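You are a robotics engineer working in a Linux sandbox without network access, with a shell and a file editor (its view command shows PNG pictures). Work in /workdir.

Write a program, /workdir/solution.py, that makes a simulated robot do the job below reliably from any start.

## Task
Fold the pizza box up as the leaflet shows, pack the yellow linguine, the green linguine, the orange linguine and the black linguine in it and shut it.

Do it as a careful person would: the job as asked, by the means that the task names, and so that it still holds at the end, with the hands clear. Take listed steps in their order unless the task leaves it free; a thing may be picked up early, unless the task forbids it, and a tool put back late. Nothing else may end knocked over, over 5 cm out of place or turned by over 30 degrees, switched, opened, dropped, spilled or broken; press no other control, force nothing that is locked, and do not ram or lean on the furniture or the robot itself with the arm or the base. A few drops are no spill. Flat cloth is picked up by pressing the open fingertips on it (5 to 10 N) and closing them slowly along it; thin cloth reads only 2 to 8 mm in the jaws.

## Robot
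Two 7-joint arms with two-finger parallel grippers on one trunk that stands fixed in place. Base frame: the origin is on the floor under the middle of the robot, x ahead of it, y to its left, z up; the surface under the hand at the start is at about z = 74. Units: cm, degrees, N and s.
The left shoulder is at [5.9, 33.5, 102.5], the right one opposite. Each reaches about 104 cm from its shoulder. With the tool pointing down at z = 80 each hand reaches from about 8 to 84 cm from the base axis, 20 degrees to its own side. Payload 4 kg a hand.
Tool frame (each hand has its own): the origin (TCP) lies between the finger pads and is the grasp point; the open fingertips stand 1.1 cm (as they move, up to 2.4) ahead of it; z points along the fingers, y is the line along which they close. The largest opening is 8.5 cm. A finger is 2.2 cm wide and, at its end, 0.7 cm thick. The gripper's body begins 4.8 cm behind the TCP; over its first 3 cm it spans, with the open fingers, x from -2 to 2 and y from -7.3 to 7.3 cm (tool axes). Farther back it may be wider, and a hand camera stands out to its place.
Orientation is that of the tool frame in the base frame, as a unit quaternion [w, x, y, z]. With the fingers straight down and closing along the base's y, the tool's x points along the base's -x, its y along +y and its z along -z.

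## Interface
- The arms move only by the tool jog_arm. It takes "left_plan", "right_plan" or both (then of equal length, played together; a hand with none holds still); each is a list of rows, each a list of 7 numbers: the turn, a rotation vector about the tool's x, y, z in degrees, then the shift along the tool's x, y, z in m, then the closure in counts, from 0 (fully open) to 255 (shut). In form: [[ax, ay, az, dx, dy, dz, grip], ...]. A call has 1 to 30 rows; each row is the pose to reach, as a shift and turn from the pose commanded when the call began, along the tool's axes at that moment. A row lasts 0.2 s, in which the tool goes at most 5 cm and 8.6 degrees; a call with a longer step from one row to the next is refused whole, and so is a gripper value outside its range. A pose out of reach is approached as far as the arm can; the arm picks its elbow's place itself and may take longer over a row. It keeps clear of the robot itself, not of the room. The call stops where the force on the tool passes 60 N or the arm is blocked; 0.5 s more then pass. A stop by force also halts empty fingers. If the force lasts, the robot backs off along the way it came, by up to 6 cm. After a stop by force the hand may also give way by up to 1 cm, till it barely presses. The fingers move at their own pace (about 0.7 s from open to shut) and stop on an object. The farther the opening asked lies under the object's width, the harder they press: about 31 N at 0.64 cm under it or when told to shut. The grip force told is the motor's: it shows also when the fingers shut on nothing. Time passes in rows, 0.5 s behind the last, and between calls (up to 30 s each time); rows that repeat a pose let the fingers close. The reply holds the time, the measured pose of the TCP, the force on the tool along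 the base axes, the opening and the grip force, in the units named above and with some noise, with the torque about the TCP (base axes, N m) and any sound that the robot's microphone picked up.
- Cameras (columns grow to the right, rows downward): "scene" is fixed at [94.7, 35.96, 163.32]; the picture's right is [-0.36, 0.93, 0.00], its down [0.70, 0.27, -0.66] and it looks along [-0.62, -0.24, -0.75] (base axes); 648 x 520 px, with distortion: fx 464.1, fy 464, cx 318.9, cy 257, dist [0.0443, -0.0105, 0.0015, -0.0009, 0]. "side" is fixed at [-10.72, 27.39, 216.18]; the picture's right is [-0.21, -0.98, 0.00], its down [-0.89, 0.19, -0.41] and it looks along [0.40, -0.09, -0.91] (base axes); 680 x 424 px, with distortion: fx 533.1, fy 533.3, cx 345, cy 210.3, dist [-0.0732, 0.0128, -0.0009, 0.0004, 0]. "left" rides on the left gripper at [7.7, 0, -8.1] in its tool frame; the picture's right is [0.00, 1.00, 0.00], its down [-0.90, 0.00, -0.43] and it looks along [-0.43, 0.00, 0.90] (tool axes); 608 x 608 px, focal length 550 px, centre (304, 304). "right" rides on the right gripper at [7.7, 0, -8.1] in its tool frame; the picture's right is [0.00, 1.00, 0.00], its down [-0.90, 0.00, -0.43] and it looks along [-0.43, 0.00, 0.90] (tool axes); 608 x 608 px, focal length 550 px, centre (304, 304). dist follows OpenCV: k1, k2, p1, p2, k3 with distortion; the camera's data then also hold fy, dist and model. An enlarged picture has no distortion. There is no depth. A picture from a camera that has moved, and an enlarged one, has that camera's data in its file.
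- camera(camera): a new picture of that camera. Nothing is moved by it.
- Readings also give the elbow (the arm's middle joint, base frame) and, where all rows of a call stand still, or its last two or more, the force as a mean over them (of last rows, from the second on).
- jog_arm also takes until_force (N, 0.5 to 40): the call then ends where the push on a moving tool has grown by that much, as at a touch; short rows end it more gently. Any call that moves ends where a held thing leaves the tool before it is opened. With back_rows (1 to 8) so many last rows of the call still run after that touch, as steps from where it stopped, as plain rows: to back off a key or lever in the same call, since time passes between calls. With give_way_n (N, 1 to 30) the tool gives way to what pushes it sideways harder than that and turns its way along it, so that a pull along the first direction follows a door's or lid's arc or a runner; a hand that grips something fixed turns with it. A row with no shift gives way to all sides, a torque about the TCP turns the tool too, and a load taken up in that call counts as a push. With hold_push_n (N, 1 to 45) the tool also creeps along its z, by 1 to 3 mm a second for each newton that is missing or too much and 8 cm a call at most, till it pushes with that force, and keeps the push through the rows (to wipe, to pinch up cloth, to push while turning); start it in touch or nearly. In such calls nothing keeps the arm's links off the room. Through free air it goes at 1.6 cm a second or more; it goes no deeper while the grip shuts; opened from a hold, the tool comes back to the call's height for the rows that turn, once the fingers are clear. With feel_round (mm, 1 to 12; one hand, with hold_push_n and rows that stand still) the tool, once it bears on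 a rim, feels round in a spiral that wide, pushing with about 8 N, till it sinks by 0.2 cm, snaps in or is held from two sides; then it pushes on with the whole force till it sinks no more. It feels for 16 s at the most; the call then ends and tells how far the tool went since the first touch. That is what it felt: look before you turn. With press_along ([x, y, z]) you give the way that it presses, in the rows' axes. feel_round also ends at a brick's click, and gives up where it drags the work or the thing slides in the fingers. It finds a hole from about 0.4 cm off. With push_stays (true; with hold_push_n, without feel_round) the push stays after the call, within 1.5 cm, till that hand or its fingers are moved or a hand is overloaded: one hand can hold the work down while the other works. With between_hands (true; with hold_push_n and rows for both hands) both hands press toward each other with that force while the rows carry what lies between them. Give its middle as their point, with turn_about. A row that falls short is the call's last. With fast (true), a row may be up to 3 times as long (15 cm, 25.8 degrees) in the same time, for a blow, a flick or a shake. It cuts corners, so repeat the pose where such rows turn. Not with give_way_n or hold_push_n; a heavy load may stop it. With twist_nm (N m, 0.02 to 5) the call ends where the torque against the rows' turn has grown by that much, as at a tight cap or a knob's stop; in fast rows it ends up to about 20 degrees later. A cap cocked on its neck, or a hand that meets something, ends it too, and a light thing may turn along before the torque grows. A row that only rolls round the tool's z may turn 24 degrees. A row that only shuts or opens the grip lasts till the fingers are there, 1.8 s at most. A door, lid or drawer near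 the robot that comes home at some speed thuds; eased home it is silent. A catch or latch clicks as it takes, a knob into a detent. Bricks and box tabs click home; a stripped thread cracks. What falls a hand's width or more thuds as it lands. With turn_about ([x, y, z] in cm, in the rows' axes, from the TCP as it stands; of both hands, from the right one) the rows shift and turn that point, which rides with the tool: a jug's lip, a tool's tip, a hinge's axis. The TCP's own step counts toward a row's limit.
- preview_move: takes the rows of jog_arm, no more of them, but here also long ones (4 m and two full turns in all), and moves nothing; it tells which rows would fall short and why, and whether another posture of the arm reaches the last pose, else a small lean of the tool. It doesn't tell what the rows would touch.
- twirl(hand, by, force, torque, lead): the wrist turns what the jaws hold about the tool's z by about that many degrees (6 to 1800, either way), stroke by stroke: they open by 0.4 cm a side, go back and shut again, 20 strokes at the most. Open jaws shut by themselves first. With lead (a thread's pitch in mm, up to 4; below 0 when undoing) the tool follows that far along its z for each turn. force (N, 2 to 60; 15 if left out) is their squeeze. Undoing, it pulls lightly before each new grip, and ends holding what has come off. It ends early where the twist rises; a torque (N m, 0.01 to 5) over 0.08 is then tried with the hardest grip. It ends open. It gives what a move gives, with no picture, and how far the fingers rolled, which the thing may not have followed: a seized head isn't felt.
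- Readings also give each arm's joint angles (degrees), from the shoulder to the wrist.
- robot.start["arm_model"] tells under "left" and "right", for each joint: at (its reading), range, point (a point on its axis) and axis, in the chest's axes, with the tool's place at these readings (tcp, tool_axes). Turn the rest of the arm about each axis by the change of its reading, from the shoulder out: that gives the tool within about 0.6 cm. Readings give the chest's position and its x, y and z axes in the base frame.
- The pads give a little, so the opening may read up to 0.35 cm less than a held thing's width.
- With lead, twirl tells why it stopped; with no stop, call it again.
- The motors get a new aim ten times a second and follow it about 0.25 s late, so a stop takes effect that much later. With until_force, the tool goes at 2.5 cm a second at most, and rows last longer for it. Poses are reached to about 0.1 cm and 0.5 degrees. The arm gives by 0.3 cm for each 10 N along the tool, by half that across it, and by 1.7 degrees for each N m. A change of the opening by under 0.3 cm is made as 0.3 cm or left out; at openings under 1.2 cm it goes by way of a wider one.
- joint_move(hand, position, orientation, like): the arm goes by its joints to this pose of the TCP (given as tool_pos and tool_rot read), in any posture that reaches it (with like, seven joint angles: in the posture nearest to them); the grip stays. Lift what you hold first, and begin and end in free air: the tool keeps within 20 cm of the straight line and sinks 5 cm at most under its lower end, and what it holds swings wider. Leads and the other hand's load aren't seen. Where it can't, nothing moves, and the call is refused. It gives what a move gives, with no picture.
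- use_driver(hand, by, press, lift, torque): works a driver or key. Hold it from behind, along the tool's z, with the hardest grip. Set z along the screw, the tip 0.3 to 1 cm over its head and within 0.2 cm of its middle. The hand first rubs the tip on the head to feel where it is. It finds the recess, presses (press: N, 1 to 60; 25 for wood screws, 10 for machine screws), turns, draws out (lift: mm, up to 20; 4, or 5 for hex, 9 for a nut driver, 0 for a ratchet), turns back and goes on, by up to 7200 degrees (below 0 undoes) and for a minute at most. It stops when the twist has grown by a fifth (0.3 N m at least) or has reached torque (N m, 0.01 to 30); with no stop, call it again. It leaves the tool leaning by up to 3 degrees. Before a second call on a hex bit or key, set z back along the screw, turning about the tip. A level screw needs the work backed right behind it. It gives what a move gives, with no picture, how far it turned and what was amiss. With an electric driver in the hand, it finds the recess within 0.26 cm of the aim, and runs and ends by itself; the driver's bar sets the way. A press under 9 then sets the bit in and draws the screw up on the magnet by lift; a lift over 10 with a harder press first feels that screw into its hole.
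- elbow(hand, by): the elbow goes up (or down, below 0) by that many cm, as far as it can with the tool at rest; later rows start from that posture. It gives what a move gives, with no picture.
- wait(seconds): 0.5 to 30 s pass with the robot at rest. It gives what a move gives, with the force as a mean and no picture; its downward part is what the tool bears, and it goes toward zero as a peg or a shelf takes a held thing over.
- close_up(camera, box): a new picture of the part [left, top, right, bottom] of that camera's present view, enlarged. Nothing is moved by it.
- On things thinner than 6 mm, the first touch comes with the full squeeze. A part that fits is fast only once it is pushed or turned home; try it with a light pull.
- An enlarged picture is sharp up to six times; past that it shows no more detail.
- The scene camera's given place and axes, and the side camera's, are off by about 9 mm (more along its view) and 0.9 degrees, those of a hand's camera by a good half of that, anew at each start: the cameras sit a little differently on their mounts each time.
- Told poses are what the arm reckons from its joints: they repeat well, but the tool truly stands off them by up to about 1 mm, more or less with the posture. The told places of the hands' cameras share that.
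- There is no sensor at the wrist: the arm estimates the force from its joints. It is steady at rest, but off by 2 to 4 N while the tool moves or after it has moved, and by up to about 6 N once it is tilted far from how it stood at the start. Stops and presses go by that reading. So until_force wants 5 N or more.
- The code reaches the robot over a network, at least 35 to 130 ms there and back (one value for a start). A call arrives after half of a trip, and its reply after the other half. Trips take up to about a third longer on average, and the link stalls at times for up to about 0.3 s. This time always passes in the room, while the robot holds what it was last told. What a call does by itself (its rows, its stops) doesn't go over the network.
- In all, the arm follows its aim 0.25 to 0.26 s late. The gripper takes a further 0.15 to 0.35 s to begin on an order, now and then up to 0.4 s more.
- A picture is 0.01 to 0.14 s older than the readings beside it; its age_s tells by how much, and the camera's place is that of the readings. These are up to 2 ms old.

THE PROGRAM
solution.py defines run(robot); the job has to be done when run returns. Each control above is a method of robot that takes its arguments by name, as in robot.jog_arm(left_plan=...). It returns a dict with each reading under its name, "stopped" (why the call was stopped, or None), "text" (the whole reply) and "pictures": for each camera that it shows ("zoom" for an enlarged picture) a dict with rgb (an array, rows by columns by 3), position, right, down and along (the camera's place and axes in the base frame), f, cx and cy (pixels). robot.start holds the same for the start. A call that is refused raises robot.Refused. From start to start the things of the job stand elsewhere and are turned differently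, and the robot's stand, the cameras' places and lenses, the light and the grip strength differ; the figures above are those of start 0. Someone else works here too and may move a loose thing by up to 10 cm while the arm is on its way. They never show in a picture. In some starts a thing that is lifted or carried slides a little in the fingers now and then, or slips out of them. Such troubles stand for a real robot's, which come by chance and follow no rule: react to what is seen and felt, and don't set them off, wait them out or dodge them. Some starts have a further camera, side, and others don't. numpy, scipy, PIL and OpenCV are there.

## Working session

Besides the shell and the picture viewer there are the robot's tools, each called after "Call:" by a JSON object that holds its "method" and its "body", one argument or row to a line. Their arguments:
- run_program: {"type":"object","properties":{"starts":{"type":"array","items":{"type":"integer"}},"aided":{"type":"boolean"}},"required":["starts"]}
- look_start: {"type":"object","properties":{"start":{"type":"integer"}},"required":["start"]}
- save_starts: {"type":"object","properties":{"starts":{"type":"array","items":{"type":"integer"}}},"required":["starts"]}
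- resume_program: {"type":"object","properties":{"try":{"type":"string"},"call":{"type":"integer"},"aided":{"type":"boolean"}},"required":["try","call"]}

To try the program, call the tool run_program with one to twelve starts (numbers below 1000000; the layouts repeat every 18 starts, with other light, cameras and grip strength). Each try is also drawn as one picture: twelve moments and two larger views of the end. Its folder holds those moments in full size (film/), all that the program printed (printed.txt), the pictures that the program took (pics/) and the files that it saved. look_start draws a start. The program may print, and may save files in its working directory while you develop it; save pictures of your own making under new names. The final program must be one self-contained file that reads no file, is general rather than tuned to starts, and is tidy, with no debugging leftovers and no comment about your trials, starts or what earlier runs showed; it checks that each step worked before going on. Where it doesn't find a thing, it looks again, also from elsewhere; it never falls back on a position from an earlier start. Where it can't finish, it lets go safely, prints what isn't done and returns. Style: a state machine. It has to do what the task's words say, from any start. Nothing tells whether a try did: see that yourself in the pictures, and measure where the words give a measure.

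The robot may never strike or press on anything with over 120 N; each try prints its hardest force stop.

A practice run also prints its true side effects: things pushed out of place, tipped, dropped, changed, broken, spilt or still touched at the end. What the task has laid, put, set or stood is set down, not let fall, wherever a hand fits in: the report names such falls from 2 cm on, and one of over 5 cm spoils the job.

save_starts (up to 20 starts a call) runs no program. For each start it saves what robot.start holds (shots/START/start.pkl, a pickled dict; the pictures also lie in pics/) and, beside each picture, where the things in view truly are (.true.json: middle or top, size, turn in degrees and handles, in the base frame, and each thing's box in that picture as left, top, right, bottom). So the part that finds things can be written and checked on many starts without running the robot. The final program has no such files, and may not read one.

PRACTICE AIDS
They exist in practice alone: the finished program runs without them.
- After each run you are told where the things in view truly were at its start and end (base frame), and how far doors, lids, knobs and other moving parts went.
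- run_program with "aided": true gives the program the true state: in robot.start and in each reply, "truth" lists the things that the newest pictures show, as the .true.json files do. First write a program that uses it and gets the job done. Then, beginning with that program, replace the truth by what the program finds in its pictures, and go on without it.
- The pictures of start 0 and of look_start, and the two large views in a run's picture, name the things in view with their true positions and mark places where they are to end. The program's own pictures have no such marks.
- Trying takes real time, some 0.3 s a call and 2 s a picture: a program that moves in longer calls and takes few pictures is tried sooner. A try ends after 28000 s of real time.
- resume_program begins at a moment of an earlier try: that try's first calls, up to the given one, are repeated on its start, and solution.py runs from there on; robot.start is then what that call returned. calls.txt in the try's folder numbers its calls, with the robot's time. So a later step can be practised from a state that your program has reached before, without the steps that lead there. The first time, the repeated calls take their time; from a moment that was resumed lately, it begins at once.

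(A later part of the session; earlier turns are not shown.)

```bash
cd /workdir && sed -n 1,420p solution.py
```

```text
"""Fold a pizza box from its flat blank, pack four nests of linguine in it and shut it.

Lengths are in cm and angles in degrees. The box frame has its origin on the table under the middle of the
box's floor, y toward the front wall and z up; "near" is its -x side and "far" its +x side.
"""
import re
from collections import Counter
from contextlib import suppress
from typing import NamedTuple

import cv2
import numpy as np
from scipy import ndimage
from scipy.spatial.transform import Rotation

X, Y, Z = np.eye(3)
HANDS = ('left', 'right')
TABLE = 74.0


def other_hand(hand):
    return HANDS[1 - HANDS.index(hand)]


def vec(*values):
    return np.array(values, float)


def heading(az):
    return vec(np.cos(np.radians(az)), np.sin(np.radians(az)), 0)


def azimuth(v):
    return float(np.degrees(np.arctan2(v[1], v[0])))


def wrap(angle):
    return (angle + 180) % 360 - 180


def turn(rotvec):
    """The matrix of a rotation vector given in degrees."""
    return cv2.Rodrigues(np.radians(np.asarray(rotvec, float)))[0]


def rotvec(matrix):
    return np.degrees(Rotation.from_matrix(matrix).as_rotvec())


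def unit(v):
    return v / np.maximum(np.linalg.norm(v, axis=-1, keepdims=True), 1e-9)


# ---------------------------------------------------------------------------------------------- the blank

CARD = 0.3
WALL_HEIGHT = 4.6
CRACKED, UP = 10, 65
LATCHED = {'front wall': 89, 'wall top': 88, 'inner wall': 91, 'far side': 89, 'near side': 89, 'far front ear': 90, 'near front ear': 90}


class Panel:
    """A panel of the flat blank: it hangs on its parent by a crease through `crease`, and reaches out along `out`."""

    def __init__(self, parent, crease, out, outline):
        self.parent = parent
        self.crease = vec(*crease, CARD / 2)
        self.out = vec(*out, 0)
        self.axis = np.cross(self.out, Z)
        self.outline = np.array(outline, float)

    def mirrored(self, parent):
        return Panel(parent, self.crease[:2] * (-1, 1), self.out[:2] * (-1, 1), self.outline[::-1] * (-1, 1))


def symmetric(half):
    return half + [(-x, y) for x, y in half[::-1]]


def make_panels():
    side = Panel('floor', (8.15, 0), (1, 0), [(8.15, -8.3), (12.4, -8.3), (12.4, 8.35), (8.15, 8.35)])
    front_ear = Panel('far side', (0, 8.35), (0, 1), [(8.42, 8.35), (12.2, 8.35), (12.2, 11.95), (11.25, 13.87), (8.42, 13.87)])
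    back_ear = Panel('far side', (0, -8.3), (0, -1), [(8.42, -13.32), (11.25, -13.32), (12.2, -11.4), (12.2, -8.3), (8.42, -8.3)])
    wing = Panel('lid', (7.7, 0), (1, 0), [(7.7, -28.45), (11.2, -27.15), (11.2, -17.4), (10.55, -16.05), (9.85, -15.0), (9.0, -14.1), (8.2, -13.6), (7.7, -13.55)])
    return {
        'floor': Panel(None, (0, 0), (0, 1), symmetric([(8.15, -8.6), (8.15, 8.65)])),
        'far side': side,
        'near side': side.mirrored('floor'),
        'far front ear': front_ear,
        'near front ear': front_ear.mirrored('near side'),
        'far back ear': back_ear,
        'near back ear': back_ear.mirrored('near side'),
        'front wall': Panel('floor', (0, 8.65), (0, 1), symmetric([(8.3, 8.65), (8.3, 13.0)])),
        'wall top': Panel('front wall', (0, 13.0), (0, 1), symmetric([(7.85, 13.0), (7.85, 13.7)])),
        'inner wall': Panel('wall top', (0, 13.7), (0, 1),
                            symmetric([(7.85, 13.7), (7.58, 17.7), (6.25, 17.7), (6.05, 18.0), (2.9, 18.0), (2.7, 17.7)])),
        'back wall': Panel('floor', (0, -8.6), (0, -1), symmetric([(8.15, -12.92), (8.15, -8.6)])),
        'lid': Panel('back wall', (0, -12.92), (0, -1), symmetric([(7.7, -29.15), (7.7, -12.92)])),
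        'far wing': wing,
        'near wing': wing.mirrored('lid'),
        'flap': Panel('lid', (0, -29.15), (0, -1), symmetric([(6.1, -32.6), (7.2, -29.15)])),
    }


PANELS = make_panels()
NAMES = list(PANELS)
GRID, GRID_CORNER = 20, vec(-14, -35)


def make_labels():
    """A map of the flat blank that holds each panel's number, and -1 beside the blank."""
    labels = np.full((55 * GRID, 28 * GRID), -1, np.int32)
    for k, panel in enumerate(PANELS.values()):
        cv2.fillPoly(labels, [np.round(((panel.outline - GRID_CORNER) * GRID - 0.5) * 16).astype(np.int32)], k, shift=4)
    return labels


LABELS = make_labels()


def label_at(points):
    cell = np.clip(((points[..., :2] - GRID_CORNER) * GRID), 0, (LABELS.shape[1] - 1, LABELS.shape[0] - 1)).astype(int)
    return LABELS[cell[..., 1], cell[..., 0]]


def make_rim(spacing=0.4):
    """Points along the panels' edges: the panel's number, the place, the direction that leads off the panel, and the
    number of the panel whose crease the point lies on (-1 on a cut edge)."""
    points = []
    for k, panel in enumerate(PANELS.values()):
        for a, b in zip(panel.outline, np.roll(panel.outline, -1, axis=0)):
            length = np.linalg.norm(b - a)
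            along = (b - a) / length
            off = vec(along[1], -along[0])
            count = int(length / spacing)
            for s in (np.arange(count) - (count - 1) / 2) * spacing + length / 2:
                neighbour = label_at(a + along * s + off * 0.08)
                crease = max(k, neighbour) if neighbour >= 0 else -1
                points.append((k, [*(a + along * s + off * (crease >= 0) * CARD / 2), CARD / 2], [*off, 0], crease))
    return map(np.array, zip(*points))


RIM_OWNER, RIM_PLACE, RIM_OUT, RIM_CREASE = make_rim()


class Box:
    """Where the box stands (x, y, yaw, on a table at height z) and how far each panel is folded."""

    def __init__(self, x, y, yaw, z, folds=None):
        self.x, self.y, self.yaw, self.z = float(x), float(y), float(yaw), float(z)
        self.folds = dict.fromkeys(NAMES, 0.0) if folds is None else dict(folds)
        self.origin = vec(x, y, z)
        self.axes = turn(Z * yaw)

    def shifted(self, dx=0.0, dy=0.0, dyaw=0.0):
        return Box(self.x + dx, self.y + dy, self.yaw + dyaw, self.z, self.folds)

    def folded(self, folds):
        return Box(self.x, self.y, self.yaw, self.z, {**self.folds, **folds})

    def world(self, point):
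        return self.origin + np.asarray(point, float) @ self.axes.T

    def local(self, point):
        return (np.asarray(point, float) - self.origin) @ self.axes

    def gap(self, other):
        """How far the ends of the blank lie from those of the other."""
        ends = [(0, 15, 0), (0, -30, 0)]
        return float(np.linalg.norm((self.world(ends) - other.world(ends))[:, :2], axis=1).max())

    @property
    def latched(self):
        return self.folds['front wall'] > 80 and self.folds['wall top'] > UP

    @property
    def lid_angle(self):
        """How far the lid has come over: 180 when it lies level on the tray."""
        return self.folds['back wall'] + self.folds['lid']

    def frames(self):
        """For each panel, the rotation and the shift that take it from the flat blank to the room."""
        frames = {}
        for name, panel in PANELS.items():
            R, t = frames.get(panel.parent, (self.axes, self.origin))
            fold = turn(panel.axis * self.folds[name])
            frames[name] = R @ fold, t + R @ (panel.crease - fold @ panel.crease)
        return np.array([R for R, _ in frames.values()]), np.array([t for _, t in frames.values()])


# ---------------------------------------------------------------------------------------------- seeing the box

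class View:
    """A picture with its camera. `mount` corrects the told camera: a shift and a turn along its own axes."""

    def __init__(self, picture, camera, mount, width=None):
        self.camera = camera
        self.rgb = np.asarray(picture['rgb'], np.float32)
        red, green, blue = np.moveaxis(self.rgb + 6, 2, 0)
        # Where red is burnt out, what is left of the card's tint shows as green over blue.
        burnt = np.minimum(np.log(green / blue) * np.interp(blue, (170, 240), (1.5, 5)), 0.5)
        self.warmth = np.log(red / blue)
        self.tint = np.where(red > 255, np.maximum(self.warmth, burnt), self.warmth)
        self.light = np.log((red + green + blue) / 3)
        self.grey = np.percentile(self.tint[::4, ::4], 25)
        self.told = np.asarray(picture['position'], float), np.column_stack([picture[k] for k in ('right', 'down', 'along')])
        self.f = picture['f']
        self.centre = vec(picture['cx'], picture['cy']) - 0.5
        self.set_mount(mount)
        self.free = np.ones(self.tint.shape, np.float32)
        if width is not None:
            rows, columns = np.indices(self.tint.shape)
            aside = np.abs(columns - self.centre[0])
            below = rows - 400 - 3 * width
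            self.free *= (below < 0) | (aside < 25 * width - 30 - 0.1 * below) | (aside > 27 * width + 50 + 1.1 * below)

    def set_mount(self, mount):
        position, axes = self.told
        self.position, self.axes = position + axes @ mount[:3], axes @ turn(mount[3:])

    def project(self, points):
        seen = (points - self.position) @ self.axes
        return self.centre + self.f * seen[..., :2] / np.maximum(seen[..., 2:], 1e-3)

    def rays(self, pixels):
        flat = (pixels - self.centre) / self.f
        return np.concatenate([flat, np.ones_like(flat[..., :1])], axis=-1) @ self.axes.T

    def at_height(self, pixels, z):
        rays = self.rays(pixels)
        return self.position + rays * ((z - self.position[2]) / np.minimum(rays[..., 2:], -1e-3))

    def shows(self, pixels, margin=0):
        return ((pixels >= margin) & (pixels <= vec(*self.tint.shape[::-1]) - 1 - margin)).all(axis=-1)

    @staticmethod
    def sample(image, pixels):
        return cv2.remap(image, pixels.astype(np.float32), None, cv2.INTER_LINEAR, borderMode=cv2.BORDER_REPLICATE)


def first_hit(frames, origin, rays):
    """For each ray, the multiple of it at which it first meets card."""
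    R, t = frames
    start = np.einsum('kji,kj->ki', R, origin - t)
    way = np.einsum('kji,nj->kni', R, rays)
    reach = (CARD / 2 - start[:, None, 2]) / np.where(np.abs(way[..., 2]) < 1e-6, 1e-6, way[..., 2])
    met = label_at(start[:, None] + way * reach[..., None]) == np.arange(len(R))[:, None]
    return np.where(met & (reach > 0), reach, np.inf).min(axis=0)


class Rim:
    """The points of the box's edges that a view can show: those against the table, and those that bare their flutes."""

    def __init__(self, box, view):
        frames = R, t = box.frames()
        pick = np.flatnonzero((RIM_CREASE < 0) | (vec(*box.folds.values())[RIM_CREASE] > 50))
        owner, creased = RIM_OWNER[pick], RIM_CREASE[pick] >= 0
        middle = np.einsum('nij,nj->ni', R[owner], RIM_PLACE[pick]) + t[owner]
        outward = np.einsum('nij,nj->ni', R[owner], RIM_OUT[pick])
        facing = (unit(view.position - middle) * R[owner, :, 2]).sum(axis=1)
        lift = np.sign(facing)[:, None] * CARD / 2
        point = middle + lift * R[owner, :, 2]
        pixel = view.project(point)
        along = np.cross(R[owner, :, 2], outward)
        normal = unit(view.project(point + 0.05 * along) - pixel)[:, ::-1] * (1, -1)
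        normal *= np.sign(((view.project(point + 0.05 * outward) - pixel) * normal).sum(axis=1))[:, None]
        cut = np.maximum(((view.project(2 * middle - point) - pixel) * normal).sum(axis=1), 0) * ~creased
        clear = first_hit(frames, view.position, middle - 0.05 * outward - view.position) > 0.995
        clear &= np.abs((unit(view.position - middle) * along).sum(axis=1)) < 0.8
        beyond = [np.isinf(first_hit(frames, view.position, view.rays(pixel + normal * (cut[:, None] + d)))) for d in (3, 7)]
        skyline = beyond[0] & beyond[1] & (np.abs(facing) > np.where(creased, 0.6, 0.12))
        fluted = (np.abs(RIM_OUT[pick, 0]) > 0.85) & (cut > 3.5)
        keep = clear & (skyline | fluted) & view.shows(pixel, 10)
        keep &= view.sample(view.free, pixel[:, None])[:, 0] > 0.5
        self.owner, self.local = owner[keep], (RIM_PLACE[pick] + lift * Z)[keep]
        self.pixel, self.normal, self.cut = pixel[keep], normal[keep], cut[keep]
        self.skyline, self.fluted, self.view = skyline[keep], fluted[keep], view

    def strips(self, image, steps, sideways):
        """The image round each point, by sideways shift, point and step along the normal."""
        line = self.pixel[:, None] + self.normal[:, None] * steps[..., None]
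        across = self.normal[:, None, ::-1] * (1, -1)
        return np.array([self.view.sample(image, line + across * d) for d in sideways])

    def measure(self, window):
        """How far along its normal the picture shows each point's edge, in pixels; NaN where it shows none."""
        if not len(self.owner):
            return np.zeros(0)
        flutes = self.find_flutes(window)
        return np.where(np.isfinite(flutes), flutes, self.find_steps(window))

    def find_steps(self, window):
        steps = np.arange(-window - 6, window + 20)
        tint, light = (self.strips(image, steps, range(-2, 3)).mean(axis=0) for image in (self.view.tint, self.view.light))
        rows = np.arange(len(tint))[:, None]
        at = np.arange(5, 2 * window + 8)[None]
        far = at + np.minimum(np.round(self.cut).astype(int), 11)[:, None] + 3
        outside = (tint[rows, far] + tint[rows, far + 2]) / 2
        drop = (tint[rows, at - 3] + tint[rows, at - 4]) / 2 - outside
        dark = light[rows, at - 3] - light[rows, far + 2]
        plain = np.abs(light[rows, at - 2] - light[rows, at - 5]) < 0.25
        d_light, d_tint = (v[rows, at - 1] - v[rows, at + 1] for v in (light, tint))
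        strength = np.hypot(np.where(self.cut[:, None] > 1.5, np.maximum(d_light, 0), d_light), 1.5 * np.maximum(d_tint, 0))
        onto_table = (drop > 0.18) & (drop < 1.2) & (dark < 1.2) & (outside < self.view.grey + 0.42)
        return best_peak(strength, plain & (strength > 0.12) & onto_table & self.skyline[:, None])

    def find_flutes(self, window):
        steps = np.arange(-window - 1, window + 2) + self.cut[:, None] / 2
        light = self.strips(self.view.light, steps, range(-10, 11, 2))
        rough = ndimage.gaussian_filter1d(np.abs(np.diff(light, axis=0)).mean(axis=0), 1.5, axis=1)
        warm = self.strips(self.view.tint, steps, range(-10, 11, 4)).mean(axis=0) > self.view.grey + 0.15
        return best_peak(rough, (rough > 0.1) & warm & self.fluted[:, None])


def best_peak(strength, allowed):
    """For each row, how far from its middle the highest allowed peak lies; NaN where there is none."""
    before, here, after = strength[:, :-2], strength[:, 1:-1], strength[:, 2:]
    good = (here >= before) & (here > after) & allowed[:, 1:-1]
    place = np.arange(here.shape[1]) - here.shape[1] // 2 + 0.5 * (before - after) / np.minimum(before - 2 * here + after, -1e-6)
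    return np.where(good.any(axis=1), place[np.arange(len(here)), np.argmax(here * good, axis=1)], np.nan)


class Fit(NamedTuple):
    box: Box
    found: int         # the edge points that the pictures confirm
    expected: int      # those that they ought to
    doubt: float       # how loosely they pin the box down

    def score(self):
        return self.found - 0.5 * (self.expected - self.found)

    @property
    def share(self):
        return self.found / max(self.expected, 100)

    @property
    def sound(self):
        return self.share > (0.45 if self.found > 220 else 0.6) and self.doubt < 0.05


def fit_box(box, views, free=None, mounts=None, windows=(16, 10, 6, 3, 3)):
    """Fit the box's outline to the views.

    `free` gives the folds that are fitted too, each with its expected spread; `mounts` (camera: correction) are
    improved in place.
    """
    free, cameras = free or {}, list(mounts or ())
    start = np.concatenate([[box.x, box.y, box.yaw], [box.folds[name] for name in free], *[mounts[c] for c in cameras]])
    spread = np.concatenate([[3, 3, 10], list(free.values()), [0.5] * 6 * len(cameras)])
    expected = np.where(np.arange(len(start)) < 3 + len(free), start, 0)

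    def unpack(state):
        for k, camera in enumerate(cameras):
            mounts[camera] = state[3 + len(free) + 6 * k:][:6]
        for view in views:
            if view.camera in cameras:
                view.set_mount(mounts[view.camera])
        return Box(*state[:3], box.z, {**box.folds, **dict(zip(free, state[3:]))})

    def misses(state, rims, offsets):
        R, t = unpack(state).frames()
        return np.concatenate([
            ((rim.view.project(np.einsum('nij,nj->ni', R[rim.owner], rim.local) + t[rim.owner]) - rim.pixel) * rim.normal).sum(axis=1)
            - offset for rim, offset in zip(rims, offsets)])

    state = start.copy()
    for window in windows:
        rims = [Rim(unpack(state), view) for view in views]
        offsets = [rim.measure(window) for rim in rims]
        miss = misses(state, rims, offsets)
        found = np.isfinite(miss)
        slope = np.column_stack([(misses(state + d, rims, offsets) - miss)[found] / 0.01 for d in np.eye(len(state)) * 0.01])
        step = np.zeros(len(state))
        for scale in np.geomspace(window, max(window / 5, 0.7), 6):
            weight = 1 / (1 + ((miss[found] + slope @ step) / scale) ** 2) ** 2
            step = -np.linalg.solve(slope.T @ (slope * weight[:, None]) + np.diag(4 / spread ** 2),
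                                    slope.T @ (miss[found] * weight) + 4 * (state - expected) / spread ** 2)
        state = state + step
    close = np.abs(np.nan_to_num(misses(state, rims, offsets), nan=99)) < 1.8
    firmness = slope[close[found], :3].T @ slope[close[found], :3]
    doubt = np.sqrt(np.diag(np.linalg.inv(firmness + 1e-3 * np.eye(3)))) @ (1, 1, 0.3)
    return Fit(unpack(state), int(close.sum()), len(close), doubt)


class Chart:
    """A grid on the table top, onto which views are laid."""

    def __init__(self, x_range, y_range, z, cell=0.5):
        self.z, self.cell = z, cell
        self.x, self.y = np.meshgrid(np.arange(*x_range, cell), np.arange(*y_range, cell), indexing='ij')

    def lay(self, view, image, height=0.0):
        """The image as seen from above, and which cells the view shows."""
        pixels = view.project(np.stack([self.x, self.y, np.full_like(self.x, self.z + height)], axis=-1))
        blur = max(0.4 * self.cell * view.f / max(view.position[2] - self.z - height, 5), 0.5)
        shown = view.shows(pixels, 2) & (view.sample(view.free, pixels) > 0.99)
        return view.sample(cv2.GaussianBlur(image, (0, 0), blur), pixels), shown

    def stamp(self, polygons, radius):
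        """A square patch round the origin with the polygons filled in."""
        half = int(radius / self.cell)
        patch = np.zeros((2 * half + 1,) * 2, np.uint8)
        for polygon in polygons:
            corners = (np.asarray(polygon)[:, 1::-1] / self.cell + half) * 16
            cv2.fillPoly(patch, [corners.round().astype(np.int32)], 1, shift=4)
        return patch.astype(np.float32)

    @staticmethod
    def correlate(image, patch):
        return cv2.filter2D(image.astype(np.float32), -1, patch.astype(np.float32), borderType=cv2.BORDER_CONSTANT)


def silhouette(box, eye):
    """The panels' shadows on the table, as cast from the eye, about the box's origin."""
    shadows = []
    for panel, R, t in zip(PANELS.values(), *box.frames()):
        corners = np.column_stack([panel.outline, np.full(len(panel.outline), CARD / 2)]) @ R.T + t
        shadows.append(eye + (corners - eye) * (eye[2] - box.z) / np.maximum(eye[2] - corners[:, 2:], 5) - box.origin)
    return shadows
```

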